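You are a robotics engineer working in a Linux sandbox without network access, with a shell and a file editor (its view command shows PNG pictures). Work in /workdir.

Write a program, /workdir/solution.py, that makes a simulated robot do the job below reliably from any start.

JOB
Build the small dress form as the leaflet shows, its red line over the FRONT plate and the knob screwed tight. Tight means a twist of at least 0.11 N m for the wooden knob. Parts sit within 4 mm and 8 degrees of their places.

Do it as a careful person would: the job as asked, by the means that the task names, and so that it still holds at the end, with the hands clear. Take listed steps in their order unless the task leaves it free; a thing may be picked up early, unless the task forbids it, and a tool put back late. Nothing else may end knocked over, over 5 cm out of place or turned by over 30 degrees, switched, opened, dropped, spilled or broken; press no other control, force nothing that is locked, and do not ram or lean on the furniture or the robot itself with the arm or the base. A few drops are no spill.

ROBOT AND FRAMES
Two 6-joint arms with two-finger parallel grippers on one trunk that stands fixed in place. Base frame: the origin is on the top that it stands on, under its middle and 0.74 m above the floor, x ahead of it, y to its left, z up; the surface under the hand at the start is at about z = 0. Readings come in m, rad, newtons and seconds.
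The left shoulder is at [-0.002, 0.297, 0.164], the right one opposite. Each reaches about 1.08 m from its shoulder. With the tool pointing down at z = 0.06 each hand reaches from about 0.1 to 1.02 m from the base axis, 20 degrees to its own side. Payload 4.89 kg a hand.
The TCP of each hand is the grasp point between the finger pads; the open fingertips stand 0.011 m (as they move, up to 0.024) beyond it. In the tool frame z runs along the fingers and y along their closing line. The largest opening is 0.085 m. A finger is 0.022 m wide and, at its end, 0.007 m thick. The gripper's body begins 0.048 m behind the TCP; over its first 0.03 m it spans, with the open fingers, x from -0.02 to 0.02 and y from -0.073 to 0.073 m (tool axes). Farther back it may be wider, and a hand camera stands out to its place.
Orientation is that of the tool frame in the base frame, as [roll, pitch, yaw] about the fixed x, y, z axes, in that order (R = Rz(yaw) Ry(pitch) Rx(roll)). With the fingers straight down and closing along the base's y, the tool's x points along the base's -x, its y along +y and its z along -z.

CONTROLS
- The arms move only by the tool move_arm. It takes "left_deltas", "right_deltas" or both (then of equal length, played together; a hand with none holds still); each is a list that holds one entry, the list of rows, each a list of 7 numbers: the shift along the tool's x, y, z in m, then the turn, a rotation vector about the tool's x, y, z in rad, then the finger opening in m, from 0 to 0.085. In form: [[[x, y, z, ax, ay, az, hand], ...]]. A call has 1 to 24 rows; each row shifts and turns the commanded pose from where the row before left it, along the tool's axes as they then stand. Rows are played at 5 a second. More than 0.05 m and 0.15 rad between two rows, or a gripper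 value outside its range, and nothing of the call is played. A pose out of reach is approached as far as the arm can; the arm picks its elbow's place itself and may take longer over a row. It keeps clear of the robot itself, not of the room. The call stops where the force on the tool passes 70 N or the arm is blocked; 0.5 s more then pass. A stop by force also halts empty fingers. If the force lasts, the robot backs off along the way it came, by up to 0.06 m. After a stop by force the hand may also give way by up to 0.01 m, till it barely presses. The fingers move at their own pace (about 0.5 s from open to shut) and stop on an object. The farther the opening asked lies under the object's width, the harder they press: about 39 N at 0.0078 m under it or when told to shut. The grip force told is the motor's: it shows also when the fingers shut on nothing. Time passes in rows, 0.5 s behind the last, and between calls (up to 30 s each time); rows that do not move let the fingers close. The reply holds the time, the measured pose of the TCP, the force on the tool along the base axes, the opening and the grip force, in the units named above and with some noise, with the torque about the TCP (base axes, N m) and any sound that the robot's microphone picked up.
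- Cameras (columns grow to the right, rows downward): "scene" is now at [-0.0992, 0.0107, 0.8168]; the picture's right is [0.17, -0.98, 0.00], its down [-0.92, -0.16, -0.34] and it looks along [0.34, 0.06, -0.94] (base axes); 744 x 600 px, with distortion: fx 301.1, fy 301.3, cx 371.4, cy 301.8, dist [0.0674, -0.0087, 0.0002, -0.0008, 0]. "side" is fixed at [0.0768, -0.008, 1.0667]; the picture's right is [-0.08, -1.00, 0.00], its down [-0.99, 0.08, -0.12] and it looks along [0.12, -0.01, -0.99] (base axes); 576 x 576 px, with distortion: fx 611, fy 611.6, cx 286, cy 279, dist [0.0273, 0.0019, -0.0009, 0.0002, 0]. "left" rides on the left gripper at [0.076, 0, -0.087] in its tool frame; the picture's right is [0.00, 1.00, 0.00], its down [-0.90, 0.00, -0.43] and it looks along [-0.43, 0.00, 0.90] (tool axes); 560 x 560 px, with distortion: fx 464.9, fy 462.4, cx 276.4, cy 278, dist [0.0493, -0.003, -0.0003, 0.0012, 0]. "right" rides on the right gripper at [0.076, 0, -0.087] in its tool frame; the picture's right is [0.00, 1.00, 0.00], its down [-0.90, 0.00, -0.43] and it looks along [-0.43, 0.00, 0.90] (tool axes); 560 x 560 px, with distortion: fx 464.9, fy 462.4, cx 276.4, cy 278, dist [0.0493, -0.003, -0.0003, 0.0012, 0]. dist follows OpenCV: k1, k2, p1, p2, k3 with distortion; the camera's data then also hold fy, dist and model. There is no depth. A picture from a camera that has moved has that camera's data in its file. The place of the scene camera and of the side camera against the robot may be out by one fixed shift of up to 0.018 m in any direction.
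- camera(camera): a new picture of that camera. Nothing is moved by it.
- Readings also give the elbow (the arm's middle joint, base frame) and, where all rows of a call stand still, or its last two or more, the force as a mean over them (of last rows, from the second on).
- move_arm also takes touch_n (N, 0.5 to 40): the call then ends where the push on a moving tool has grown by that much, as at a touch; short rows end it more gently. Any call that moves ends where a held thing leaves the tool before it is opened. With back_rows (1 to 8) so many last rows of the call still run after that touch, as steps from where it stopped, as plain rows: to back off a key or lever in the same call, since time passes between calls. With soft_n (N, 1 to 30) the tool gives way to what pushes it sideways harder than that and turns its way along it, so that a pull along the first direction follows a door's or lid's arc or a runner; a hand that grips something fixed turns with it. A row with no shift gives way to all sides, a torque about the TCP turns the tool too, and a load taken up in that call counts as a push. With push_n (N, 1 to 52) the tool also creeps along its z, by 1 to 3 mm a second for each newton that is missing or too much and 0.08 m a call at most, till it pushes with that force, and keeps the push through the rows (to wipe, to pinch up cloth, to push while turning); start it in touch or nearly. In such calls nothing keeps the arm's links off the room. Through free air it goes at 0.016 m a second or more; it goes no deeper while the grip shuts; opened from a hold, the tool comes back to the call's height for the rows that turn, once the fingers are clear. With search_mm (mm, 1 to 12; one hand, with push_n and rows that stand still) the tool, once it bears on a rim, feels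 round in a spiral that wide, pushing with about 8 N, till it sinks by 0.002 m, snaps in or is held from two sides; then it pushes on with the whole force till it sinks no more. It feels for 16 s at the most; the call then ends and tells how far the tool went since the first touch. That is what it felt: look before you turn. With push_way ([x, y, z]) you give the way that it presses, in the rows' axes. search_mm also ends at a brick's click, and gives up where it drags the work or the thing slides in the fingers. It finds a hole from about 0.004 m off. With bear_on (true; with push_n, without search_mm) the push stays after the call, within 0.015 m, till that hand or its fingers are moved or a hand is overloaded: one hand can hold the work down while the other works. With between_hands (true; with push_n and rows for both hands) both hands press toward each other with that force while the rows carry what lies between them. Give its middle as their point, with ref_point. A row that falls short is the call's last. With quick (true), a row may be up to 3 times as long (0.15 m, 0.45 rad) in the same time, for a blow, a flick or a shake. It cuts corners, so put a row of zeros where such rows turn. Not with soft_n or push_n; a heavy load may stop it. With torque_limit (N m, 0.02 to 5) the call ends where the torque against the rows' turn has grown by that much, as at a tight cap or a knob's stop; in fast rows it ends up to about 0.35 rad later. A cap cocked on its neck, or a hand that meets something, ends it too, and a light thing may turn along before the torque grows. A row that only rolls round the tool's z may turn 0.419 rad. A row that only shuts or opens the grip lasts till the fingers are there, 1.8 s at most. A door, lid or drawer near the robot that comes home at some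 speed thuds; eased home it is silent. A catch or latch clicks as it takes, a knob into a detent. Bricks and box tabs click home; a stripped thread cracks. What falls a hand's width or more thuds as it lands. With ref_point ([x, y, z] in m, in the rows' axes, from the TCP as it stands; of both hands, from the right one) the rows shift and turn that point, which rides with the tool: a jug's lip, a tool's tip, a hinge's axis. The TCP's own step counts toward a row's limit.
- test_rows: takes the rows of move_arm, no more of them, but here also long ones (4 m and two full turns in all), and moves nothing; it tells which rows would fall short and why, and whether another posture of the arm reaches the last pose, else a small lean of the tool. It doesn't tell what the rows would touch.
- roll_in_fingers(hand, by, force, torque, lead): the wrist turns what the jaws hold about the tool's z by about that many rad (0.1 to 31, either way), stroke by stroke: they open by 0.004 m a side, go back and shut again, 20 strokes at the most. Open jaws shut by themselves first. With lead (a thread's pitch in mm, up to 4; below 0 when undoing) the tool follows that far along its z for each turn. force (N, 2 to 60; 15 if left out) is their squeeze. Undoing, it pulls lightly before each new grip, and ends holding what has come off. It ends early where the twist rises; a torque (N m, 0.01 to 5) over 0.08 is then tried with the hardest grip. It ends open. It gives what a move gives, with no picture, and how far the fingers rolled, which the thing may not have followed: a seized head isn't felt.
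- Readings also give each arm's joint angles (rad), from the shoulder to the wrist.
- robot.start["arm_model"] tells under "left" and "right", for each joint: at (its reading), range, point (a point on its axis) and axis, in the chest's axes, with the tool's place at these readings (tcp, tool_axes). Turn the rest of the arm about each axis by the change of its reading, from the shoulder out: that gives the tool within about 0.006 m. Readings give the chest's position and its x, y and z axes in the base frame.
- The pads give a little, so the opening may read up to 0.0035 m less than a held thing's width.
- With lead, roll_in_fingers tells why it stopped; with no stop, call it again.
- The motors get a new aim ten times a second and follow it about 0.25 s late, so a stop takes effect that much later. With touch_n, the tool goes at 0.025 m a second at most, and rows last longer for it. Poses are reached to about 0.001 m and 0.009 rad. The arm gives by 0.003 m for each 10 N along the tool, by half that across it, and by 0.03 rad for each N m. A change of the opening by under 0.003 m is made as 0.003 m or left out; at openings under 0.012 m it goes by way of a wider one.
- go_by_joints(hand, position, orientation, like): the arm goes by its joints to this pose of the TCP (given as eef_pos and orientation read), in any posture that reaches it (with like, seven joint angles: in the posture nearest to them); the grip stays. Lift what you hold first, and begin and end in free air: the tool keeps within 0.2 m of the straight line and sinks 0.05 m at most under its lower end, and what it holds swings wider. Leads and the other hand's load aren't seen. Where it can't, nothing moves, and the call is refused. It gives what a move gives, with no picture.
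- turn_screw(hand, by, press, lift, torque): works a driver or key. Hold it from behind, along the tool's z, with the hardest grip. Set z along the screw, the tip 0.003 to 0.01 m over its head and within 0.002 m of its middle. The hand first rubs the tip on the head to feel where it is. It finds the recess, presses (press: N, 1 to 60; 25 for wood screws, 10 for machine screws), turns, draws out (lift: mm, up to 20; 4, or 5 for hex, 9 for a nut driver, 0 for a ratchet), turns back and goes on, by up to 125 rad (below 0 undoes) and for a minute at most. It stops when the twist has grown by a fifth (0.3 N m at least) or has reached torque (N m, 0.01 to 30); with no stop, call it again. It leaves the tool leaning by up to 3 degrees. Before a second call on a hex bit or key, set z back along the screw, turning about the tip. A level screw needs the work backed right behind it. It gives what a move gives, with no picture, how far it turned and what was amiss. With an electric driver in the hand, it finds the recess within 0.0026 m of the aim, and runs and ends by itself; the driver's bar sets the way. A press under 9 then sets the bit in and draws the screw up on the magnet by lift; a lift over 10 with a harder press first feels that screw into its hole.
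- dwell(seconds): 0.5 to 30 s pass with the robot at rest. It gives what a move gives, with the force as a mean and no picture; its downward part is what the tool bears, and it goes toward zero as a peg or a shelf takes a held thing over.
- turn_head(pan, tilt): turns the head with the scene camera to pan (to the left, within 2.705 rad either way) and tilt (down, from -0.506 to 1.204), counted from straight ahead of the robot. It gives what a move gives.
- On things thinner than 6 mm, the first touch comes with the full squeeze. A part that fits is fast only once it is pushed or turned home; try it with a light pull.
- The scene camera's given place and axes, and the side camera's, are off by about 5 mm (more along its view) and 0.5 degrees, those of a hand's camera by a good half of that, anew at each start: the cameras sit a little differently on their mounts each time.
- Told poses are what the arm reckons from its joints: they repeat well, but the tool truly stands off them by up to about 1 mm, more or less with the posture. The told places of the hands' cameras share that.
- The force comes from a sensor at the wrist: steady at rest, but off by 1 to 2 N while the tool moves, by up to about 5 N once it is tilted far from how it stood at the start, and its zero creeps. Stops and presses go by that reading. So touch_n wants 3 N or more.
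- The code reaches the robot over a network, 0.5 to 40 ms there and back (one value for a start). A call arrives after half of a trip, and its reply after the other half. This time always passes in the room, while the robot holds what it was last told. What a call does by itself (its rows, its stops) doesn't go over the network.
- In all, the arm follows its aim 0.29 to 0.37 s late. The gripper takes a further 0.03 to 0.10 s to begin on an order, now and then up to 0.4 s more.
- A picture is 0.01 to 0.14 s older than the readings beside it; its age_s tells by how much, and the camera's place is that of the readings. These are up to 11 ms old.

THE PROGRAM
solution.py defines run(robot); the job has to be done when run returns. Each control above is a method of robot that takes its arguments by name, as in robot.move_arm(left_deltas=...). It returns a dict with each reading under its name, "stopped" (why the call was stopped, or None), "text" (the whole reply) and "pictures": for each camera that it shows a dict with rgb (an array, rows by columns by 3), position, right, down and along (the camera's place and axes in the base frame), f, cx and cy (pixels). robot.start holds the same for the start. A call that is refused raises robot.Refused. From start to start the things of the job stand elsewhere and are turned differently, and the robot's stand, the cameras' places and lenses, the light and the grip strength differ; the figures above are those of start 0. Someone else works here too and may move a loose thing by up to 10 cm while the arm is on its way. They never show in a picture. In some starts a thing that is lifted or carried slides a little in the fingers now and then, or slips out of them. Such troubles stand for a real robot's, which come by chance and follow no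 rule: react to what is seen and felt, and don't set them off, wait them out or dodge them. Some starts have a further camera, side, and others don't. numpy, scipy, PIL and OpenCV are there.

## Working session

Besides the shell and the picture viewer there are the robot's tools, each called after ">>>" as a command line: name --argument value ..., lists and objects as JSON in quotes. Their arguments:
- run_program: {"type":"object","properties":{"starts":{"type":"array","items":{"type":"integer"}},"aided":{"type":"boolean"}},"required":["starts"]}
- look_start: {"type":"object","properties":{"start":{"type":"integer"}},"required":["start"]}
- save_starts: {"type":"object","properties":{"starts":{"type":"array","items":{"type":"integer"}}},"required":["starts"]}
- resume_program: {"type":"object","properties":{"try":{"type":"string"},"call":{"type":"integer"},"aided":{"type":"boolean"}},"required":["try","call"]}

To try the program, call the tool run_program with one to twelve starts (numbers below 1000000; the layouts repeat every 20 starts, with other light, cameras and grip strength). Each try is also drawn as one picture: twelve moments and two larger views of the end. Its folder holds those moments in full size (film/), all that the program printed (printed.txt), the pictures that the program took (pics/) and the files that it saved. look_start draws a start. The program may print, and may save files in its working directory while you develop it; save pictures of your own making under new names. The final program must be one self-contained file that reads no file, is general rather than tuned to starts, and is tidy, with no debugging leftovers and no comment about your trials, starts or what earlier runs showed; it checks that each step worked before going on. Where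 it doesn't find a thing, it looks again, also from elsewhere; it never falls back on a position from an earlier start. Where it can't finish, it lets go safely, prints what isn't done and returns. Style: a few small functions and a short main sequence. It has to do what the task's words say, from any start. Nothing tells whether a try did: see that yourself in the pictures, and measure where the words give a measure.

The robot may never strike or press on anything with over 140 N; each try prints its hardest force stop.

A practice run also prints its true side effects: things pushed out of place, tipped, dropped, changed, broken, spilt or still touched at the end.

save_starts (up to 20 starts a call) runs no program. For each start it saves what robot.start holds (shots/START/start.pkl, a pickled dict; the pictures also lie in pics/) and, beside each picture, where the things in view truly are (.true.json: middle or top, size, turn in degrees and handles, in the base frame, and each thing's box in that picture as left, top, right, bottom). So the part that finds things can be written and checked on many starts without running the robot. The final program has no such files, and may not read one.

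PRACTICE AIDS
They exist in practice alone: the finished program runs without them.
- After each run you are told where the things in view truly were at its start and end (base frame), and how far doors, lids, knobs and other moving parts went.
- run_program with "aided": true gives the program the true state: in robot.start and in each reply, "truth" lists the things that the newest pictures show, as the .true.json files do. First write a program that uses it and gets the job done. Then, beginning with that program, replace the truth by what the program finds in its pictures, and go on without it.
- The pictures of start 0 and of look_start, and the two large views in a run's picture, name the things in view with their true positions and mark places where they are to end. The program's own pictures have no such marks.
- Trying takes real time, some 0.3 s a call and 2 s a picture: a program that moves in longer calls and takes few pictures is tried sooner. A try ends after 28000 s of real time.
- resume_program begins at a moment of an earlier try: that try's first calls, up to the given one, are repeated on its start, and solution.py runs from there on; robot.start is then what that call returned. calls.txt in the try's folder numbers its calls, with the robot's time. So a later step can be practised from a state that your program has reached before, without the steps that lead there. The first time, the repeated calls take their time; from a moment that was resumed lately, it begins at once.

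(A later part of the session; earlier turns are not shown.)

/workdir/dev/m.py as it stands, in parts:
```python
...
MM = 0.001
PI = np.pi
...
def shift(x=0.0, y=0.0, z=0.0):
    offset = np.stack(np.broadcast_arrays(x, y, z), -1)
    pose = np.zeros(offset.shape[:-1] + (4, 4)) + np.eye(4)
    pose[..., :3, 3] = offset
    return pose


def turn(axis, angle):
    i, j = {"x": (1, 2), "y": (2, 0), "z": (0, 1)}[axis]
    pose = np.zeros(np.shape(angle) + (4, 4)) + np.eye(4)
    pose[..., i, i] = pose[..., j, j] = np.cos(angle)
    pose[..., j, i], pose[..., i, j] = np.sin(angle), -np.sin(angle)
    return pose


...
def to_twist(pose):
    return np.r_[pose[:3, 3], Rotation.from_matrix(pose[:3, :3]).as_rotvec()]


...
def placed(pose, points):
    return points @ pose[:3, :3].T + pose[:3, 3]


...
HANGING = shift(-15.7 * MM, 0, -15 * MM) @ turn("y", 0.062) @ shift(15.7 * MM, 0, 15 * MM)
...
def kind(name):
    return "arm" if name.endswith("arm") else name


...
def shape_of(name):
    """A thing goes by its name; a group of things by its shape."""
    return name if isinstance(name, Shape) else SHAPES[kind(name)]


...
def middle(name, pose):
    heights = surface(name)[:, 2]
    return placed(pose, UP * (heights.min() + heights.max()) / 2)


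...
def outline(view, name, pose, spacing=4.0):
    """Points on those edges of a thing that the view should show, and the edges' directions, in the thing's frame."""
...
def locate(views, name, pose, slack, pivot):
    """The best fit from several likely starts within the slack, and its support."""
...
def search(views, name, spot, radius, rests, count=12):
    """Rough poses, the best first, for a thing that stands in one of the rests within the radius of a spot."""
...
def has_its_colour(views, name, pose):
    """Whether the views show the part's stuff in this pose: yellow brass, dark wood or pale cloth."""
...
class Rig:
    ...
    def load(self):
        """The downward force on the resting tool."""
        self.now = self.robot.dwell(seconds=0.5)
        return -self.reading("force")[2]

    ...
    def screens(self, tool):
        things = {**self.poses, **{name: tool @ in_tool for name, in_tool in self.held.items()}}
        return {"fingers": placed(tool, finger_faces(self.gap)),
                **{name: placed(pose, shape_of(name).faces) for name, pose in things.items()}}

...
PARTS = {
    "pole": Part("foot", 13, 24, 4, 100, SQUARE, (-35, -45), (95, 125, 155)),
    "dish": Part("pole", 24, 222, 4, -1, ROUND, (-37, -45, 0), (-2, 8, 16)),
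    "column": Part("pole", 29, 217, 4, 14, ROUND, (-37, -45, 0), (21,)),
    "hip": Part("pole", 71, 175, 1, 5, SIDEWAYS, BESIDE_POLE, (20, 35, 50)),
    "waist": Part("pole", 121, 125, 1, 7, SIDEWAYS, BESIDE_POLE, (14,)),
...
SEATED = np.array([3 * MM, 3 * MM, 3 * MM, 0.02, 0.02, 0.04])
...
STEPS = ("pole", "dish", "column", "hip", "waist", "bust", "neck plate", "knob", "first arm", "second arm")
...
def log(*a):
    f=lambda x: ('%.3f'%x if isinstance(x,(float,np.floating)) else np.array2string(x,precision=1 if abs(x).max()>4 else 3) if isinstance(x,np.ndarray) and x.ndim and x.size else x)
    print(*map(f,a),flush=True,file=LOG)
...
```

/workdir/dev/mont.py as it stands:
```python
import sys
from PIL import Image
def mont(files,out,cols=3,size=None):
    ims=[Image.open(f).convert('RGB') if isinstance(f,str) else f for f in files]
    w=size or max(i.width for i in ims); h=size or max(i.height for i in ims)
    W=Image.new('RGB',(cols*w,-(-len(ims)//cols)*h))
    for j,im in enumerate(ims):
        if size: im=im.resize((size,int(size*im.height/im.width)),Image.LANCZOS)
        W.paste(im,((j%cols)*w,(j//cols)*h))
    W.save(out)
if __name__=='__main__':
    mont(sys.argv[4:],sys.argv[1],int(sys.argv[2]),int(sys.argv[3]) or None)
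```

>>> run_program --starts '[121,122,146,128,131,133,135,137,138,139,140,143]'

```text
start 121: the program ran to its end; ended at 1027 s after 398 calls; force stops 0; side effects: none; picture: runs/025_start121/film.png
truly, at the start (base frame, m): iron foot middle [0.146, 0.018, 0.019], turned -83.0 degrees; square pole middle [0.177, 0.29, 0.131], turned -92.0 degrees; pin dish middle [0.157, 0.188, 0.021], turned -92.0 degrees; wooden column middle [0.065, 0.294, 0.029], turned -92.0 degrees; hip piece middle [0.098, -0.129, 0.033], turned -97.0 degrees; waist piece middle [0.084, -0.232, 0.022], turned -97.0 degrees; bust piece middle [0.192, -0.144, 0.046], turned -97.0 degrees; neck plate middle [0.058, 0.226, 0.013], turned -92.0 degrees; arm middle [0.162, -0.266, 0.083], turned -97.0 degrees; arm middle [0.211, -0.272, 0.083], turned -97.0 degrees; wooden knob middle [0.056, 0.16, 0.022], turned -92.0 degrees; dress form leaflet middle [0.374, -0.011, 0.133], turned -83.0 degrees; body parts board middle [0.141, -0.187, 0.067], turned -97.0 degrees; stand parts board middle [0.113, 0.224, 0.017], turned -92.0 degrees
truly, at the end (base frame, m): iron foot middle [0.146, 0.019, 0.019], turned -83.0 degrees; square pole middle [0.146, 0.019, 0.135], turned -83.0 degrees; pin dish middle [0.146, 0.019, 0.044], turned -83.0 degrees; wooden column middle [0.146, 0.019, 0.063], turned 6.0 degrees; hip piece middle [0.147, 0.019, 0.109], turned -84.0 degrees; waist piece middle [0.145, 0.019, 0.148], turned -84.0 degrees; bust piece middle [0.142, 0.019, 0.2], turned -85.0 degrees; neck plate middle [0.146, 0.02, 0.243], turned 95.0 degrees; arm middle [0.15, -0.035, 0.159], turned -85.0 degrees; arm middle [0.142, 0.072, 0.159], turned 95.0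 degrees; wooden knob middle [0.146, 0.02, 0.262], turned 36.0 degrees
END {'MISHAP': 0, 'hunt': 0, 'DROP': 0}

start 122: the program ran to its end; ended at 1048 s after 404 calls; force stops 0; side effects: none; picture: runs/025_start122/film.png
truly, at the start (base frame, m): iron foot middle [0.141, -0.008, 0.019], turned -81.0 degrees; square pole middle [0.181, 0.293, 0.131], turned -90.0 degrees; pin dish middle [0.164, 0.19, 0.021], turned -90.0 degrees; wooden column middle [0.069, 0.293, 0.029], turned -90.0 degrees; hip piece middle [0.093, -0.167, 0.033], turned -95.0 degrees; waist piece middle [0.082, -0.271, 0.022], turned -95.0 degrees; bust piece middle [0.187, -0.18, 0.046], turned -96.0 degrees; neck plate middle [0.064, 0.225, 0.013], turned -90.0 degrees; arm middle [0.159, -0.302, 0.083], turned -95.0 degrees; arm middle [0.21, -0.307, 0.083], turned -95.0 degrees; wooden knob middle [0.064, 0.159, 0.022], turned -90.0 degrees; dress form leaflet middle [0.388, 0.001, 0.133], turned -84.0 degrees; body parts board middle [0.138, -0.224, 0.067], turned -95.0 degrees; stand parts board middle [0.119, 0.225, 0.017], turned -90.0 degrees
truly, at the end (base frame, m): iron foot middle [0.141, -0.008, 0.019], turned -81.0 degrees; square pole middle [0.142, -0.008, 0.135], turned -82.0 degrees; pin dish middle [0.141, -0.008, 0.044], turned 98.0 degrees; wooden column middle [0.141, -0.008, 0.063], turned 9.0 degrees; hip piece middle [0.143, -0.008, 0.109], turned -83.0 degrees; waist piece middle [0.142, -0.008, 0.148], turned -82.0 degrees; bust piece middle [0.139, -0.009, 0.2], turned -82.0 degrees; neck plate middle [0.142, -0.008, 0.243], turned 8.0 degrees; arm middle [0.149, -0.062, 0.159], turned -82.0 degrees; arm middle [0.135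, 0.043, 0.159], turned 98.0 degrees; wooden knob middle [0.142, -0.008, 0.262], turned 98.0 degrees
END {'MISHAP': 0, 'hunt': 0, 'DROP': 0}

start 146: the simulator could not run this start; take another

start 128: the program ran to its end; ended at 1295 s after 495 calls; force stops 0; side effects: none; picture: runs/025_start128/film.png
truly, at the start (base frame, m): iron foot middle [0.146, -0.027, 0.019], turned -79.0 degrees; square pole middle [0.179, 0.297, 0.131], turned -94.0 degrees; pin dish middle [0.154, 0.196, 0.021], turned -94.0 degrees; wooden column middle [0.067, 0.306, 0.029], turned -94.0 degrees; hip piece middle [0.106, -0.187, 0.033], turned -97.0 degrees; waist piece middle [0.092, -0.29, 0.022], turned -99.0 degrees; bust piece middle [0.199, -0.202, 0.046], turned -97.0 degrees; neck plate middle [0.057, 0.238, 0.013], turned -94.0 degrees; arm middle [0.17, -0.324, 0.083], turned -97.0 degrees; arm middle [0.22, -0.33, 0.083], turned -97.0 degrees; wooden knob middle [0.052, 0.173, 0.022], turned -94.0 degrees; dress form leaflet middle [0.396, -0.032, 0.133], turned -103.0 degrees; body parts board middle [0.15, -0.245, 0.067], turned -97.0 degrees
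truly, at the end (base frame, m): iron foot middle [0.146, -0.027, 0.019], turned -79.0 degrees; square pole middle [0.146, -0.027, 0.135], turned 11.0 degrees; pin dish middle [0.146, -0.027, 0.044], turned -80.0 degrees; wooden column middle [0.147, -0.027, 0.063], turned 100.0 degrees; hip piece middle [0.148, -0.027, 0.109], turned -80.0 degrees; waist piece middle [0.146, -0.027, 0.148], turned -79.0 degrees; bust piece middle [0.143, -0.028, 0.2], turned -80.0 degrees; neck plate middle [0.146, -0.027, 0.243], turned 10.0 degrees; arm middle [0.137, 0.026, 0.159], turned 100.0 degrees; arm middle [0.155, -0.079, 0.159], turned -80.0 degrees; wooden knob middle [0.147, -0.027, 0.262], turned 139.0 degrees
END {'MISHAP': 1, 'hunt': 0, 'DROP': 0}

start 131: the program ran to its end; ended at 1072 s after 416 calls; force stops 0; side effects: none; picture: runs/025_start131/film.png
truly, at the start (base frame, m): iron foot middle [0.138, 0.028, 0.019], turned -88.0 degrees; square pole middle [0.181, 0.293, 0.131], turned -90.0 degrees; pin dish middle [0.164, 0.19, 0.021], turned -90.0 degrees; wooden column middle [0.069, 0.293, 0.029], turned -90.0 degrees; hip piece middle [0.105, -0.16, 0.033], turned -92.0 degrees; waist piece middle [0.101, -0.265, 0.022], turned -92.0 degrees; bust piece middle [0.2, -0.167, 0.046], turned -92.0 degrees; neck plate middle [0.064, 0.225, 0.013], turned -90.0 degrees; arm middle [0.18, -0.29, 0.083], turned -92.0 degrees; arm middle [0.231, -0.292, 0.083], turned -92.0 degrees; wooden knob middle [0.064, 0.159, 0.022], turned -90.0 degrees; dress form leaflet middle [0.39, -0.013, 0.133], turned -86.0 degrees; body parts board middle [0.154, -0.214, 0.067], turned -92.0 degrees
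truly, at the end (base frame, m): iron foot middle [0.138, 0.028, 0.019], turned -88.0 degrees; square pole middle [0.138, 0.028, 0.135], turned -88.0 degrees; pin dish middle [0.138, 0.028, 0.044], turned 2.0 degrees; wooden column middle [0.138, 0.028, 0.063], turned 2.0 degrees; hip piece middle [0.139, 0.028, 0.109], turned -88.0 degrees; waist piece middle [0.137, 0.028, 0.148], turned -88.0 degrees; bust piece middle [0.134, 0.028, 0.2], turned -88.0 degrees; neck plate middle [0.138, 0.028, 0.243], turned -178.0 degrees; arm middle [0.14, -0.026, 0.159], turned -88.0 degrees; arm middle [0.136, 0.081, 0.159], turned 92.0 degrees; wooden knob middle [0.138, 0.028, 0.262], turned 35.0 degrees
END {'MISHAP': 0, 'hunt': 0, 'DROP': 0}

start 133: the program ran to its end; ended at 1106 s after 418 calls; force stops 0; side effects: none; picture: runs/025_start133/film.png
truly, at the start (base frame, m): iron foot middle [0.151, -0.006, 0.019], turned -118.0 degrees; square pole middle [0.182, 0.303, 0.131], turned -90.0 degrees; pin dish middle [0.166, 0.2, 0.021], turned -90.0 degrees; wooden column middle [0.07, 0.302, 0.029], turned -90.0 degrees; hip piece middle [0.25, -0.274, 0.033], turned -63.0 degrees; waist piece middle [0.296, -0.367, 0.022], turned -63.0 degrees; bust piece middle [0.337, -0.234, 0.046], turned -62.0 degrees; neck plate middle [0.066, 0.234, 0.013], turned -90.0 degrees; arm middle [0.378, -0.352, 0.083], turned -63.0 degrees; arm middle [0.422, -0.33, 0.083], turned -63.0 degrees; wooden knob middle [0.066, 0.168, 0.022], turned -90.0 degrees; dress form leaflet middle [0.417, 0.046, 0.133], turned -77.0 degrees; body parts board middle [0.318, -0.297, 0.067], turned -63.0 degrees; stand parts board middle [0.121, 0.235, 0.017],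 turned -90.0 degrees
truly, at the end (base frame, m): iron foot middle [0.151, -0.006, 0.019], turned -118.0 degrees; square pole middle [0.151, -0.007, 0.135], turned -118.0 degrees; pin dish middle [0.151, -0.006, 0.044], turned 151.0 degrees; wooden column middle [0.151, -0.006, 0.063], turned 62.0 degrees; hip piece middle [0.152, -0.007, 0.109], turned -119.0 degrees; waist piece middle [0.151, -0.007, 0.148], turned -119.0 degrees; bust piece middle [0.148, -0.005, 0.2], turned -119.0 degrees; neck plate middle [0.151, -0.007, 0.243], turned -120.0 degrees; arm middle [0.177, 0.039, 0.159], turned 61.0 degrees; arm middle [0.126, -0.053, 0.159], turned -119.0 degrees; wooden knob middle [0.151, -0.007, 0.262], turned -46.0 degrees
END {'MISHAP': 0, 'hunt': 0, 'DROP': 0}

start 135: the program ran to its end; ended at 1080 s after 409 calls; force stops 0; side effects: none; picture: runs/025_start135/film.png
truly, at the start (base frame, m): iron foot middle [0.143, 0.024, 0.019], turned -80.0 degrees; square pole middle [0.181, 0.303, 0.131], turned -90.0 degrees; pin dish middle [0.163, 0.2, 0.021], turned -90.0 degrees; wooden column middle [0.069, 0.303, 0.029], turned -90.0 degrees; hip piece middle [0.11, -0.187, 0.033], turned -96.0 degrees; waist piece middle [0.097, -0.29, 0.022], turned -96.0 degrees; bust piece middle [0.204, -0.201, 0.046], turned -96.0 degrees; neck plate middle [0.063, 0.235, 0.013], turned -90.0 degrees; arm middle [0.174, -0.322, 0.083], turned -96.0 degrees; arm middle [0.225, -0.328, 0.083], turned -96.0 degrees; wooden knob middle [0.063, 0.169, 0.022], turned -90.0 degrees; dress form leaflet middle [0.368, -0.006, 0.133], turned -84.0 degrees; body parts board middle [0.154, -0.244, 0.067], turned -96.0 degrees; stand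 parts board middle [0.118, 0.235, 0.017], turned -90.0 degrees
truly, at the end (base frame, m): iron foot middle [0.143, 0.024, 0.019], turned -80.0 degrees; square pole middle [0.144, 0.024, 0.135], turned 9.0 degrees; pin dish middle [0.143, 0.024, 0.044], turned -81.0 degrees; wooden column middle [0.144, 0.023, 0.063], turned 9.0 degrees; hip piece middle [0.145, 0.024, 0.109], turned -81.0 degrees; waist piece middle [0.144, 0.024, 0.148], turned -81.0 degrees; bust piece middle [0.141, 0.024, 0.2], turned -82.0 degrees; neck plate middle [0.145, 0.025, 0.243], turned 8.0 degrees; arm middle [0.152, -0.029, 0.159], turned -82.0 degrees; arm middle [0.137, 0.076, 0.159], turned 98.0 degrees; wooden knob middle [0.145, 0.025, 0.262], turned -143.0 degrees
END {'MISHAP': 0, 'hunt': 0, 'DROP': 0}

start 137: the program ran to its end; ended at 1023 s after 405 calls; force stops 0; side effects: none; picture: runs/025_start137/film.png
truly, at the start (base frame, m): iron foot middle [0.169, -0.01, 0.019], turned -76.0 degrees; square pole middle [0.181, 0.293, 0.131], turned -90.0 degrees; pin dish middle [0.164, 0.19, 0.021], turned -90.0 degrees; wooden column middle [0.069, 0.293, 0.029], turned -90.0 degrees; hip piece middle [0.076, -0.156, 0.033], turned -89.0 degrees; waist piece middle [0.077, -0.26, 0.022], turned -89.0 degrees; bust piece middle [0.171, -0.158, 0.046], turned -89.0 degrees; neck plate middle [0.064, 0.225, 0.013], turned -90.0 degrees; arm middle [0.157, -0.283, 0.083], turned -89.0 degrees; arm middle [0.207, -0.281, 0.083], turned -89.0 degrees; wooden knob middle [0.064, 0.159, 0.022], turned -90.0 degrees; dress form leaflet middle [0.359, -0.003, 0.133], turned -91.0 degrees; body parts board middle [0.127, -0.207, 0.067], turned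 -89.0 degrees
truly, at the end (base frame, m): iron foot middle [0.169, -0.01, 0.019], turned -76.0 degrees; square pole middle [0.17, -0.01, 0.135], turned 14.0 degrees; pin dish middle [0.169, -0.01, 0.044], turned -167.0 degrees; wooden column middle [0.169, -0.01, 0.063], turned -77.0 degrees; hip piece middle [0.171, -0.01, 0.109], turned -77.0 degrees; waist piece middle [0.169, -0.01, 0.148], turned -77.0 degrees; bust piece middle [0.166, -0.01, 0.2], turned -78.0 degrees; neck plate middle [0.17, -0.009, 0.243], turned 12.0 degrees; arm middle [0.159, 0.044, 0.159], turned 102.0 degrees; arm middle [0.181, -0.061, 0.159], turned -78.0 degrees; wooden knob middle [0.17, -0.009, 0.262], turned -132.0 degrees
END {'MISHAP': 0, 'hunt': 0, 'DROP': 0}

start 138: the program ran to its end; ended at 1329 s after 521 calls; force stops 0; side effects: none; picture: runs/025_start138/film.png
truly, at the start (base frame, m): iron foot middle [0.147, -0.003, 0.019], turned -72.0 degrees; square pole middle [0.182, 0.293, 0.131], turned -92.0 degrees; pin dish middle [0.161, 0.19, 0.021], turned -92.0 degrees; wooden column middle [0.07, 0.297, 0.029], turned -92.0 degrees; hip piece middle [0.094, -0.16, 0.033], turned -92.0 degrees; waist piece middle [0.088, -0.264, 0.022], turned -93.0 degrees; bust piece middle [0.189, -0.169, 0.046], turned -93.0 degrees; neck plate middle [0.062, 0.229, 0.013], turned -92.0 degrees; arm middle [0.166, -0.292, 0.083], turned -93.0 degrees; arm middle [0.216, -0.294, 0.083], turned -93.0 degrees; wooden knob middle [0.06, 0.163, 0.022], turned -92.0 degrees; dress form leaflet middle [0.388, -0.02, 0.133], turned -104.0 degrees; body parts board middle [0.142, -0.215, 0.067], turned -93.0 degrees; stand parts board middle [0.117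, 0.227, 0.017], turned -92.0 degrees
truly, at the end (base frame, m): iron foot middle [0.147, -0.003, 0.019], turned -72.0 degrees; square pole middle [0.147, -0.002, 0.135], turned -74.0 degrees; pin dish middle [0.147, -0.003, 0.044], turned -164.0 degrees; wooden column middle [0.147, -0.003, 0.063], turned 16.0 degrees; hip piece middle [0.148, -0.002, 0.109], turned -75.0 degrees; waist piece middle [0.147, -0.002, 0.148], turned -75.0 degrees; bust piece middle [0.144, -0.003, 0.2], turned -75.0 degrees; neck plate middle [0.147, -0.002, 0.243], turned 13.0 degrees; arm middle [0.134, 0.049, 0.159], turned 105.0 degrees; arm middle [0.161, -0.054, 0.159], turned -75.0 degrees; wooden knob middle [0.147, -0.002, 0.262], turned 170.0 degrees
END {'MISHAP': 2, 'hunt': 2, 'DROP': 0}

start 139: the program ran to its end; ended at 1225 s after 471 calls; force stops 0; side effects: none; picture: runs/025_start139/film.png
truly, at the start (base frame, m): iron foot middle [0.182, 0.011, 0.019], turned -113.0 degrees; square pole middle [0.231, 0.293, 0.131], turned -90.0 degrees; pin dish middle [0.214, 0.19, 0.021], turned -90.0 degrees; wooden column middle [0.119, 0.293, 0.029], turned -90.0 degrees; hip piece middle [0.109, -0.16, 0.033], turned -101.0 degrees; waist piece middle [0.087, -0.262, 0.022], turned -101.0 degrees; bust piece middle [0.202, -0.183, 0.046], turned -101.0 degrees; neck plate middle [0.114, 0.225, 0.013], turned -90.0 degrees; arm middle [0.161, -0.302, 0.083], turned -101.0 degrees; arm middle [0.21, -0.311, 0.083], turned -101.0 degrees; wooden knob middle [0.114, 0.159, 0.022], turned -90.0 degrees; dress form leaflet middle [0.454, 0.028, 0.133], turned -98.0 degrees
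truly, at the end (base frame, m): iron foot middle [0.182, 0.011, 0.019], turned -113.0 degrees; square pole middle [0.182, 0.012, 0.135], turned -113.0 degrees; pin dish middle [0.182, 0.011, 0.044], turned -113.0 degrees; wooden column middle [0.182, 0.011, 0.063], turned -113.0 degrees; hip piece middle [0.183, 0.011, 0.109], turned -113.0 degrees; waist piece middle [0.182, 0.012, 0.148], turned -112.0 degrees; bust piece middle [0.179, 0.013, 0.2], turned -112.0 degrees; neck plate middle [0.182, 0.012, 0.243], turned -112.0 degrees; arm middle [0.162, -0.039, 0.159], turned -112.0 degrees; arm middle [0.202, 0.06, 0.159], turned 68.0 degrees; wooden knob middle [0.182, 0.012, 0.262], turned 67.0 degrees
END {'MISHAP': 0, 'hunt': 0, 'DROP': 0}

start 140: the program ran to its end; ended at 1287 s after 493 calls; force stops 0; side effects: none; picture: runs/025_start140/film.png
truly, at the start (base frame, m): iron foot middle [0.173, 0.028, 0.019], turned -86.0 degrees; square pole middle [0.181, 0.293, 0.131], turned -90.0 degrees; pin dish middle [0.164, 0.19, 0.021], turned -90.0 degrees; wooden column middle [0.069, 0.293, 0.029], turned -90.0 degrees; hip piece middle [0.139, -0.089, 0.033], turned -86.0 degrees; waist piece middle [0.141, -0.192, 0.022], turned -88.0 degrees; bust piece middle [0.28, -0.086, 0.046], turned -86.0 degrees; neck plate middle [0.064, 0.225, 0.013], turned -90.0 degrees; arm middle [0.223, -0.213, 0.083], turned -88.0 degrees; arm middle [0.274, -0.211, 0.083], turned -88.0 degrees; wooden knob middle [0.064, 0.159, 0.022], turned -90.0 degrees; dress form leaflet middle [0.394, 0.0, 0.133], turned -91.0 degrees; body parts board middle [0.19, -0.138, 0.067], turned -88.0 degrees; stand parts board middle [0.119, 0.225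, 0.017], turned -90.0 degrees
truly, at the end (base frame, m): iron foot middle [0.173, 0.028, 0.019], turned -86.0 degrees; square pole middle [0.172, 0.027, 0.135], turned -87.0 degrees; pin dish middle [0.173, 0.028, 0.044], turned -177.0 degrees; wooden column middle [0.173, 0.028, 0.063], turned 94.0 degrees; hip piece middle [0.174, 0.027, 0.109], turned -87.0 degrees; waist piece middle [0.172, 0.027, 0.148], turned -88.0 degrees; bust piece middle [0.169, 0.026, 0.2], turned -88.0 degrees; neck plate middle [0.172, 0.026, 0.243], turned 3.0 degrees; arm middle [0.185, 0.103, 0.01], turned -70.0 degrees; arm middle [0.174, -0.027, 0.159], turned -90.0 degrees; wooden knob middle [0.172, 0.026, 0.262], turned 38.0 degrees
END {'MISHAP': 1, 'hunt': 1, 'DROP': 0}

start 143: the program ran to its end; ended at 1100 s after 425 calls; force stops 0; side effects: none; picture: runs/025_start143/film.png
truly, at the start (base frame, m): iron foot middle [0.146, -0.012, 0.019], turned -80.0 degrees; square pole middle [0.182, 0.293, 0.131], turned -92.0 degrees; pin dish middle [0.162, 0.191, 0.021], turned -92.0 degrees; wooden column middle [0.07, 0.297, 0.029], turned -92.0 degrees; hip piece middle [0.08, -0.184, 0.033], turned -91.0 degrees; waist piece middle [0.076, -0.288, 0.022], turned -91.0 degrees; bust piece middle [0.175, -0.19, 0.046], turned -91.0 degrees; neck plate middle [0.063, 0.229, 0.013], turned -92.0 degrees; arm middle [0.157, -0.314, 0.083], turned -91.0 degrees; arm middle [0.207, -0.315, 0.083], turned -91.0 degrees; wooden knob middle [0.061, 0.163, 0.022], turned -92.0 degrees; body parts board middle [0.13, -0.237, 0.067], turned -91.0 degrees; dress form leaflet middle [0.408, 0.013, 0.133], turned -101.0 degrees
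truly, at the end (base frame, m): iron foot middle [0.146, -0.012, 0.019], turned -80.0 degrees; square pole middle [0.146, -0.012, 0.135], turned -80.0 degrees; pin dish middle [0.146, -0.012, 0.044], turned -170.0 degrees; wooden column middle [0.146, -0.012, 0.063], turned 10.0 degrees; hip piece middle [0.148, -0.012, 0.109], turned -80.0 degrees; waist piece middle [0.146, -0.012, 0.148], turned -80.0 degrees; bust piece middle [0.143, -0.013, 0.2], turned -80.0 degrees; neck plate middle [0.147, -0.012, 0.243], turned 10.0 degrees; arm middle [0.137, 0.042, 0.159], turned 100.0 degrees; arm middle [0.156, -0.065, 0.159], turned -80.0 degrees; wooden knob middle [0.147, -0.012, 0.262], turned 165.0 degrees
END {'MISHAP': 1, 'hunt': 0, 'DROP': 0}
```

```bash
cd /workdir/runs; sed -n '/===== first arm/,$p' 025_start140/log.txt | cut -c1-200 | grep -v ^travel; for s in 128 138 143; do echo == $s; grep -B6 -A3 MISHAP 025_start$s/log.txt | grep -v ^travel | cut -c1-160; done
```

```text
===== first arm 1156.100
snap 116 1159.900
relocate first arm [ 0.2 -0.8 -0.   0.2 -0.   8.4] 0.802 True
plan first arm 2 23
take first arm right [   5.6    1.5   -3.4 3114.7  410.1   -0. ] 0.021
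snap 117 1177.900
relocate first arm [-0.444  1.055 -0.029  0.686  0.548 -1.192] 0.813 True
gap 0.020 21.2 [0.7 0.7 0.7]
lifted first arm 0.020 1.600
lifted first arm 0.020 0.800
snap 118 1190.900
in hand first arm [-0.3 -0.6 -0.2  8.9  2.7  7.4] 0.898
snap 119 1190.900
peep [ 27  45 105 137 131 130  39  11  29  76 163 179 212 171  36  15  32] [0 1 0 0 0 1 0 0 1 1 1 0 0 0 0 0 1]
snap 120 1196.200
in hand first arm [ 0.146 -0.059 -0.117 -2.345  0.888  0.335] 0.870
base bust [  1.3  -0.6  -0.1   4.8   4.5 -23.8] 0.783
snap 121 1201.500
in hand first arm [-0.2  0.5 -0.2  1.1 -4.8  4.4] 0.830
base bust [  1.6   0.4  -0.1   3.1   1.3 -47.5] 0.777
try (0, 0) 0.000 False 2.178 [0.7 0.4 0.1]
stopped: stopped in row 9 (right hand): the force on the tool changed by as much as was asked; the commanded pose now lies on the row's line, as far along as the tool got
seat -1.397 [0.7 0.8 1.8]
snap 122 1218.900
snap 123 1222.000
relocate first arm [  0.9  -1.9   0.6  -1.3 -32.1  -0.4] 0.895 True
seated first arm [  0.9  -1.9   0.6  -1.3 -32.1  -0.4] 0 0
===== second arm 1222.000
snap 124 1225.500
relocate second arm [-0.2  0.2 -0.   0.2  0.5  6.4] 0.877 True
plan second arm 1 12
take second arm right [   5.6    1.5   -3.4 3114.7  410.1   -0. ] 0.021
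snap 125 1230.500
relocate second arm [-0.049  0.627 -0.021  0.999  0.492 -3.67 ] 0.820 True
gap 0.020 20.3 [0.2 0.9 0.9]
lifted second arm 0.020 0.400
lifted second arm 0.020 1.800
snap 126 1243.500
in hand second arm [-0.6  0.6 -0.9 16.7  6.8  6. ] 0.876
snap 127 1243.500
peep [ 29 131  37  11  35  48 107 143 143 173  21  13  42  85 177 186 218] [0 1 1 1 1 1 0 0 0 1 1 1 1 1 0 0 1]
snap 128 1254.700
in hand second arm [-0.8 -2.   0.4  6.7  1.  19.6] 0.895
base bust [  1.6  -0.8  -0.1   1.6   8.6 -22.7] 0.815
MISHAP it slipped out of the fingers
snap 129 1265.800
snap 130 1268.900
relocate second arm [ -4.2   1.4  -0.9 -27.6  -0.6 -10.8] 0.588 True
seated second arm [ -4.2   1.4  -0.9 -27.6  -0.6 -10.8] 0 0
===== first arm 1268.900
snap 131 1276.300
snap 132 1279.400
relocate first arm [  0.9  -1.8   0.5  -1.3 -31.8 -21.2] 0.881 True
seated first arm [  0.9  -1.8   0.5  -1.3 -31.8 -21.2] 0 0
END {'MISHAP': 1, 'hunt': 1, 'DROP': 0}
== 128
take first arm left [   5.6    1.5   -3.4 -410.1 3114.7    0. ] 0.021
snap 107 1126.500
relocate first arm [-0.467  0.256 -0.036  0.087  0.032 -0.344] 0.725 True
gap 0.021 39.3 [-0.3 -0.4  0.8]
lifted first arm 0.021 2.400
MISHAP it did not come free
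snap 108 1147.100
--
snap 126 1285.300
snap 127 1287.700
relocate first arm [ 0.2 -0.4  0.8 -1.7  0.4 -4.2] 0.918 True
seated first arm [ 0.2 -0.4  0.8 -1.7  0.4 -4.2] 0 0
END {'MISHAP': 1, 'hunt': 0, 'DROP': 0}
== 138
lifted bust 0.025 1.100
snap 69 624.000
in hand bust [-0.6 -0.2 -0.1 -3.7  7.8 -4.1] 0.819
snap 70 624.000
peep [ 0 57 10  0  0 53 53 52 52 62 63  0  0 65 63 55 56] [1 1 1 1 1 1 1 1 1 1 1 1 1 1 1 1 1]
MISHAP it slipped out of the fingers
snap 71 632.800
--
gap 0.074 40.1 [ 0.7 -0.7  1. ]
lifted bust 0.074 1.900
lifted bust 0.074 2.300
snap 77 696.400
in hand bust [ 0.4 -0.1  0.   9.9 -4.2 -0.1] 0.855
MISHAP it slipped out of the fingers
snap 78 714.000
--
snap 137 1318.800
snap 138 1321.700
relocate first arm [ -2.9  -3.8   0.7   0.7 -42.3 -45.2] 0.898 True
seated first arm [ -2.9  -3.8   0.7   0.7 -42.3 -45.2] 0 0
END {'MISHAP': 2, 'hunt': 2, 'DROP': 0}
== 143
take second arm left [  -3.9   -1.    -4.9 -376.1 2857.    49.5] 0.021
snap 97 991.500
relocate second arm [ 0.4 -0.1 -0.  -0.6  0.2  8.7] 0.858 True
gap 0.021 32.4 [0.9 1.  2.7]
lifted second arm 0.021 2.700
MISHAP it did not come free
snap 98 1012.500
--
snap 108 1090.600
snap 109 1093.000
relocate first arm [ -0.8   1.1   0.8  -5.5 -39.6   0.6] 0.945 True
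seated first arm [ -0.8   1.1   0.8  -5.5 -39.6   0.6] 0 0
END {'MISHAP': 1, 'hunt': 0, 'DROP': 0}
```

View /workdir/runs/025_start140/film.png

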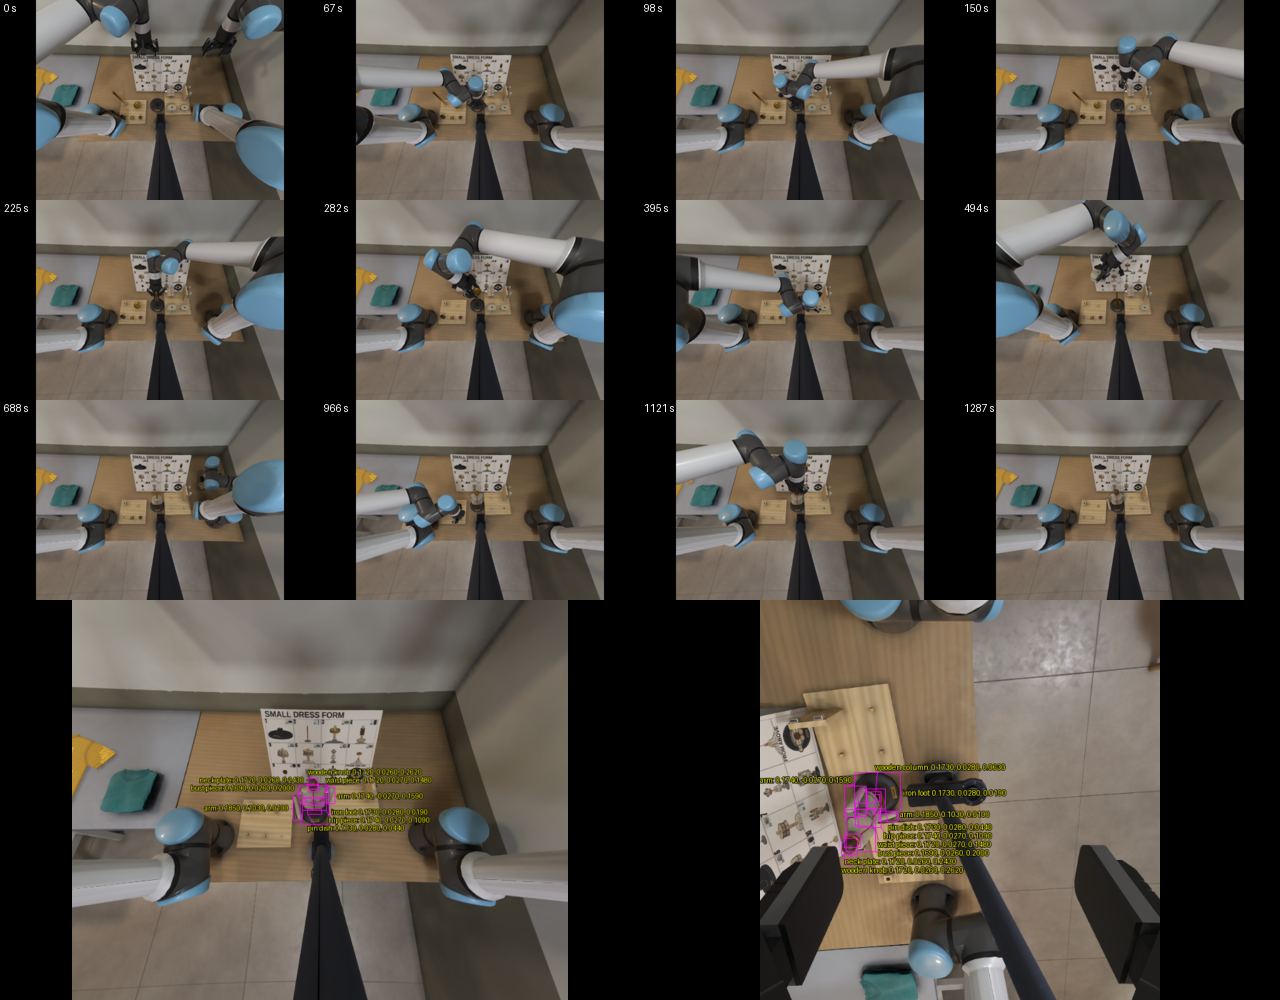

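```bash
cd /workdir/runs; for f in 02[45]_start*/log.txt 019_start*/log.txt; do grep -B1 '^seated' $f | grep ^relocate | sed -E "s/relocate (.*) \[.*\] ([0-9.]+) (True|False)/\1 \2 ${f%%/*}/" ; done | sed -E 's/(first|second) //; s/neck plate/neck/' | sort -k1,1 -k2,2n | awk '{c[$1]++; if(c[$1]<=6) s[$1]=s[$1]" "$2"("$3")"; m[$1]=$2} END{for(k in s) print k,c[k],s[k],"max",m[k]}'; cd ../dev; python rv.py 25.140 2 500 "129:second arm" "130:second arm"
```

```text
column 29  0.793(025_start139) 0.803(025_start122) 0.818(019_start17) 0.839(019_start19) 0.841(019_start3) 0.842(025_start128) max 0.951
waist 30  0.679(025_start131) 0.681(025_start139) 0.687(019_start16) 0.704(019_start2) 0.708(025_start122) 0.718(024_start116) max 0.906
pole 29  0.842(025_start122) 0.866(025_start143) 0.868(025_start139) 0.898(025_start128) 0.914(024_start110) 0.915(019_start1) max 0.963
dish 29  0.845(019_start2) 0.893(024_start100) 0.910(025_start137) 0.921(025_start139) 0.929(024_start112) 0.930(025_start140) max 0.974
bust 29  0.772(019_start17) 0.782(025_start139) 0.788(025_start128) 0.789(019_start13) 0.799(019_start3) 0.800(025_start122) max 0.925
arm 82  0.588(025_start140) 0.708(019_start13) 0.712(025_start139) 0.736(024_start109) 0.749(025_start128) 0.756(025_start128) max 0.945
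knob 28  0.858(019_start17) 0.881(025_start139) 0.886(019_start13) 0.887(024_start110) 0.890(025_start122) 0.891(019_start2) max 0.936
hip 29  0.763(024_start107) 0.784(024_start116) 0.792(019_start17) 0.798(019_start16) 0.805(025_start135) 0.821(024_start114) max 0.940
neck 29  0.838(019_start16) 0.854(019_start13) 0.862(024_start107) 0.862(025_start139) 0.878(024_start109) 0.880(025_start138) max 0.941
```

```bash
cd /workdir/runs; grep -h -A1 '^gap' 02[45]_start*/log.txt | grep -E 'lifted (first|second)' | awk '{print $NF}' | sort -n | tr '\n' ' '; echo; for s in 128 143; do grep -A22 MISHAP 025_start$s/log.txt | grep -v ^travel | cut -c1-160; done; cat ../dev/rv.py
```

```text
-0.200 -0.100 -0.100 -0.100 0.000 0.000 0.000 0.100 0.100 0.200 0.300 0.300 0.400 0.400 0.400 0.400 0.500 0.600 0.600 0.600 0.600 0.600 0.600 0.600 0.700 0.700 0.700 0.800 0.800 0.800 0.800 0.800 1.000 1.100 1.200 1.300 1.300 1.300 1.300 1.500 1.600 1.700 2.400 2.700 
MISHAP it did not come free
snap 108 1147.100
snap 109 1155.300
snap 110 1158.400
inspect first arm [  215.1  -336.3   141.8    62.1    37.4 -1701. ] 0.804 True
plan first arm 2 2
take first arm left [   5.6    1.5   -3.4 -410.1 3114.7    0. ] 0.021
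snap 111 1169.300
relocate first arm [-0.496 -0.316 -0.044  0.139  0.071  1.913] 0.760 True
gap 0.021 39.5 [-0.2 -0.5  1.4]
lifted first arm 0.021 0.200
lifted first arm 0.021 0.500
snap 112 1182.100
in hand first arm [ -0.   -0.7   0.1 -16.2 -21.6 -26.9] 0.753
snap 113 1182.100
peep [148 136 201 170 180 257 147 165 135 166 255 153 158 239 174 115  98] [0 1 0 0 0 0 1 1 1 1 1 0 0 1 1 1 1]
snap 114 1187.500
in hand first arm [ -0.4  -0.1  -0.4   2.8 -12.1   1.3] 0.798
--
END {'MISHAP': 1, 'hunt': 0, 'DROP': 0}
MISHAP it did not come free
snap 98 1012.500
snap 99 1020.900
snap 100 1025.000
inspect second arm [  156.   -319.3   141.5    49.3    54.3 -1561.2] 0.891 True
plan second arm 1 1
take second arm left [   5.6   -1.5   -3.4  410.1 3114.7   -0. ] 0.021
snap 101 1035.000
relocate second arm [-0.095  0.001 -0.01   0.035  0.059 -0.465] 0.886 True
gap 0.021 32.3 [0.3 1.  1.3]
lifted second arm 0.021 1.000
lifted second arm 0.021 1.200
snap 102 1047.800
in hand second arm [ 0.4  0.1 -0.7 12.1 -9.4 40. ] 0.799
snap 103 1047.800
peep [155 153 133 138 156 177 243 168 182 144 113  54 145 204 222 152 173] [0 0 1 1 1 1 0 0 0 1 1 1 1 1 1 0 0]
snap 104 1056.900
in hand second arm [ 1.2 -1.5  0.6 -4.4 -7.6  1.1] 0.780
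--
END {'MISHAP': 1, 'hunt': 0, 'DROP': 0}
# rv.py RUN out cols size n[:name,name][@zoomname] ... : overlays of believed poses on saved views
import sys,glob,pickle
from m import *
from mont import *
def rundir(run):
    r,_,s=str(run).partition('.'); return glob.glob(f'../runs/{int(r):03d}_start{s or "*"}')[0]
def load(run,n):
    d=pickle.load(open(rundir(run)+'/v%03d.pkl'%int(n),'rb'))
    pic=d['picture']; pic['rgb']=cv2.imdecode(pic['png'],1)
    things={**d['poses'],**{k:d['tool']@v for k,v in d['held'].items()}}
    scr={k:placed(T,SHAPES[kind(k)].faces) for k,T in things.items()}; scr['fingers']=placed(d['tool'],finger_faces(d['gap']))
    d['things']=things; d['view']=View(pic,d['pose'],scr); return d
def draw(v,things,size=560,centre=None,span=None,gamma=.75,step=3.0):
    if centre is None: c=np.array([280,280.]); w=560
    else: c=v.project(centre); w=v.picture['f']*span/((centre-v.pose[:3,3])@v.pose[:3,2])
    k=size/w; M=np.array([[k,0,size/2-k*c[0]],[0,k,size/2-k*c[1]]])
    im=cv2.warpAffine(v.picture['rgb'],M,(size,size),flags=cv2.INTER_CUBIC); im=(255*(im/255.)**gamma).astype(np.uint8)
    for name,T in things.items():
        p,_=outline(v,name,T,max(step*2/k,1))
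        for u in v.project(placed(T,p))@M[:,:2].T+M[:,2]: cv2.circle(im,tuple(map(int,np.round(u))),1,(0,255,255),-1) if size>700 else cv2.circle(im,tuple(map(int,np.round(u))),0,(0,255,255),-1)
    return Image.fromarray(im)
if __name__=='__main__':
    run,cols,size=sys.argv[1],int(sys.argv[2]),int(sys.argv[3]); ims=[]
    for a in sys.argv[4:]:
        a,_,z=a.partition('@'); n,_,names=a.partition(':'); d=load(run,n); th=d['things']
        sel=th if names=='*' else {k:T for k,T in th.items() if any(k.startswith(x) for x in names.split(',') if x)}
        c=s=None
        if z:
            z=z.split(','); k=[k for k in th if k.startswith(z[0])][0]; c=placed(th[k],np.array(list(map(float,z[2:5])) if len(z)>2 else [0,0,0.])*MM); s=float(z[1])*MM
        ims.append(draw(d['view'],sel,size,c,s))
    mont(ims,'../pics/a.png',cols)
```

View /workdir/pics/a.png

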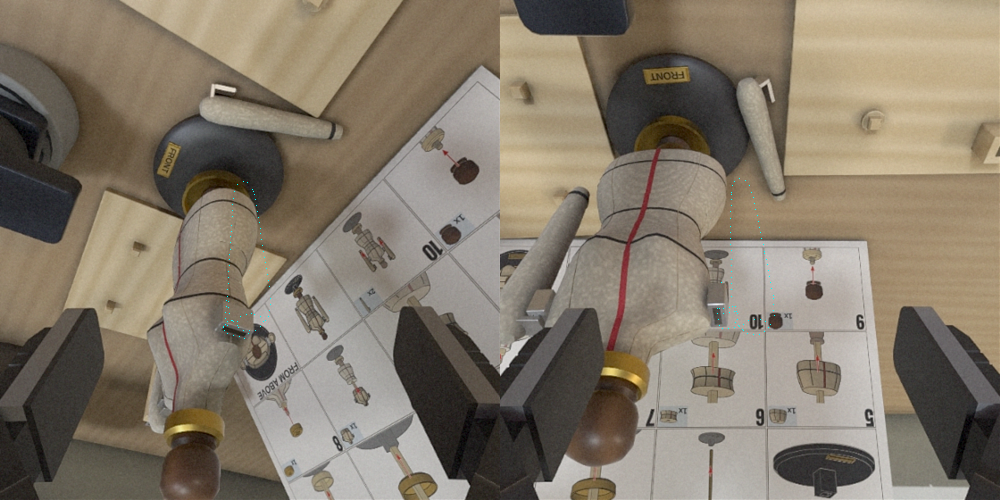

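```bash
cd /workdir/dev; cat > t34.py <<'E'
import os,re,sys
os.environ['OMP_NUM_THREADS']='1'
from rv import *
import m
m.log=lambda *a:None
from multiprocessing import Pool
def job(path):
    run=re.search(r'(\d+)_start(\d+)',path); run=f'{int(run[1])}.{run[2]}'
    L=open(path).read().split('\n'); out=[]; snaps=[]
    for l in L:
        if l.startswith('snap'): snaps.append(int(l.split()[1]))
        if l.startswith('seated'):
            name=l[7:l.index('[')].strip(); ds=[load(run,n) for n in snaps[-2:]]; d=ds[-1]
            views=[x['view'] for x in ds]; P=d['poses']
            def sc(name,pose):
                for v in views: v.screens[name]=placed(pose,shape_of(name).faces)
                p,s=locate(views,name,pose,SEATED,shift(*middle(name,pose)))
                ms=to_twist(inv(pose)@p); ok=norm(ms[:2]) < 0.01 and abs(ms[2]) < 0.003 and norm(ms[3:5]) < 0.1
                try: col=has_its_colour(views,name,p)
                except Exception: col=False
                return round(s,2),ok,col,[len(outline(v,name,p)[0]) for v in views]
            k=STEPS.index(name)
            if k==9 or 'second arm' in d['done']: continue
            nx=STEPS[k+1]
            if k<7: pose=P['pole']*1; pose=P['foot']@shift(z=(13+PARTS[nx].seat)*MM)
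            elif k==7: pose=P['bust']@shift(58.4*MM,0,56.3*MM)@HANGING
            else: pose=P['bust']@turn('z',PI)@inv(P['bust'])@P['first arm']
            out.append((kind(nx),run,*sc(nx,pose)))
    return out
if __name__=='__main__':
    R=sum(Pool(2).map(job,sorted(glob.glob('../runs/02[45]_*/log.txt'))),[])
    for k in PARTS:
        r=sorted([x for x in R if x[0]==k],key=lambda x:-x[2]); print(k,len(r),[(x[1],float(x[2]),int(x[3]),int(x[4])) for x in r[:7]])
E
time python t34.py
```

```text
pole 0 []
dish 21 [('25.133', 0.47999998927116394, 1, 0), ('25.140', 0.47999998927116394, 1, 0), ('25.137', 0.4699999988079071, 1, 0), ('24.107', 0.44999998807907104, 0, 0), ('24.103', 0.4300000071525574, 1, 0), ('24.110', 0.4300000071525574, 0, 0), ('24.112', 0.41999998688697815, 1, 0)]
column 21 [('24.107', 0.5699999928474426, 0, 1), ('25.137', 0.5199999809265137, 1, 1), ('24.104', 0.5, 1, 1), ('24.116', 0.5, 0, 1), ('24.103', 0.49000000953674316, 0, 1), ('24.105', 0.47999998927116394, 1, 1), ('25.121', 0.47999998927116394, 0, 1)]
hip 21 [('24.116', 0.38999998569488525, 0, 1), ('25.121', 0.38999998569488525, 1, 1), ('25.133', 0.38999998569488525, 1, 1), ('24.112', 0.3799999952316284, 1, 1), ('25.138', 0.3799999952316284, 1, 1), ('25.137', 0.3700000047683716, 0, 1), ('24.109', 0.36000001430511475, 0, 1)]
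waist 21 [('24.112', 0.5899999737739563, 1, 1), ('25.138', 0.5299999713897705, 1, 1), ('25.121', 0.5199999809265137, 1, 1), ('25.133', 0.5099999904632568, 1, 1), ('24.103', 0.47999998927116394, 1, 1), ('24.104', 0.47999998927116394, 1, 1), ('25.143', 0.47999998927116394, 1, 1)]
bust 22 [('24.105', 0.4699999988079071, 1, 1), ('24.112', 0.44999998807907104, 1, 1), ('25.121', 0.4300000071525574, 1, 1), ('24.109', 0.41999998688697815, 1, 1), ('25.131', 0.4099999964237213, 1, 1), ('25.133', 0.4099999964237213, 1, 1), ('25.139', 0.4000000059604645, 1, 1)]
neck plate 21 [('24.112', 0.6200000047683716, 1, 1), ('25.133', 0.5799999833106995, 1, 1), ('25.143', 0.5600000023841858, 0, 1), ('25.121', 0.550000011920929, 1, 1), ('24.104', 0.5400000214576721, 1, 1), ('25.140', 0.5400000214576721, 1, 0), ('25.131', 0.5199999809265137, 1, 1)]
knob 21 [('24.112', 0.6100000143051147, 0, 1), ('25.121', 0.5899999737739563, 0, 0), ('24.110', 0.5799999833106995, 0, 0), ('24.103', 0.5600000023841858, 0, 1), ('25.143', 0.5600000023841858, 0, 0), ('24.104', 0.550000011920929, 0, 1), ('24.116', 0.550000011920929, 0, 1)]
arm 42 [('24.114', 0.5400000214576721, 1, 1), ('25.121', 0.5299999713897705, 1, 1), ('24.109', 0.5199999809265137, 1, 1), ('24.104', 0.49000000953674316, 1, 1), ('25.138', 0.47999998927116394, 1, 1), ('25.139', 0.47999998927116394, 1, 1), ('24.105', 0.4699999988079071, 1, 1)]
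real	1m0.731s
user	1m45.969s
sys	0m6.720s
```

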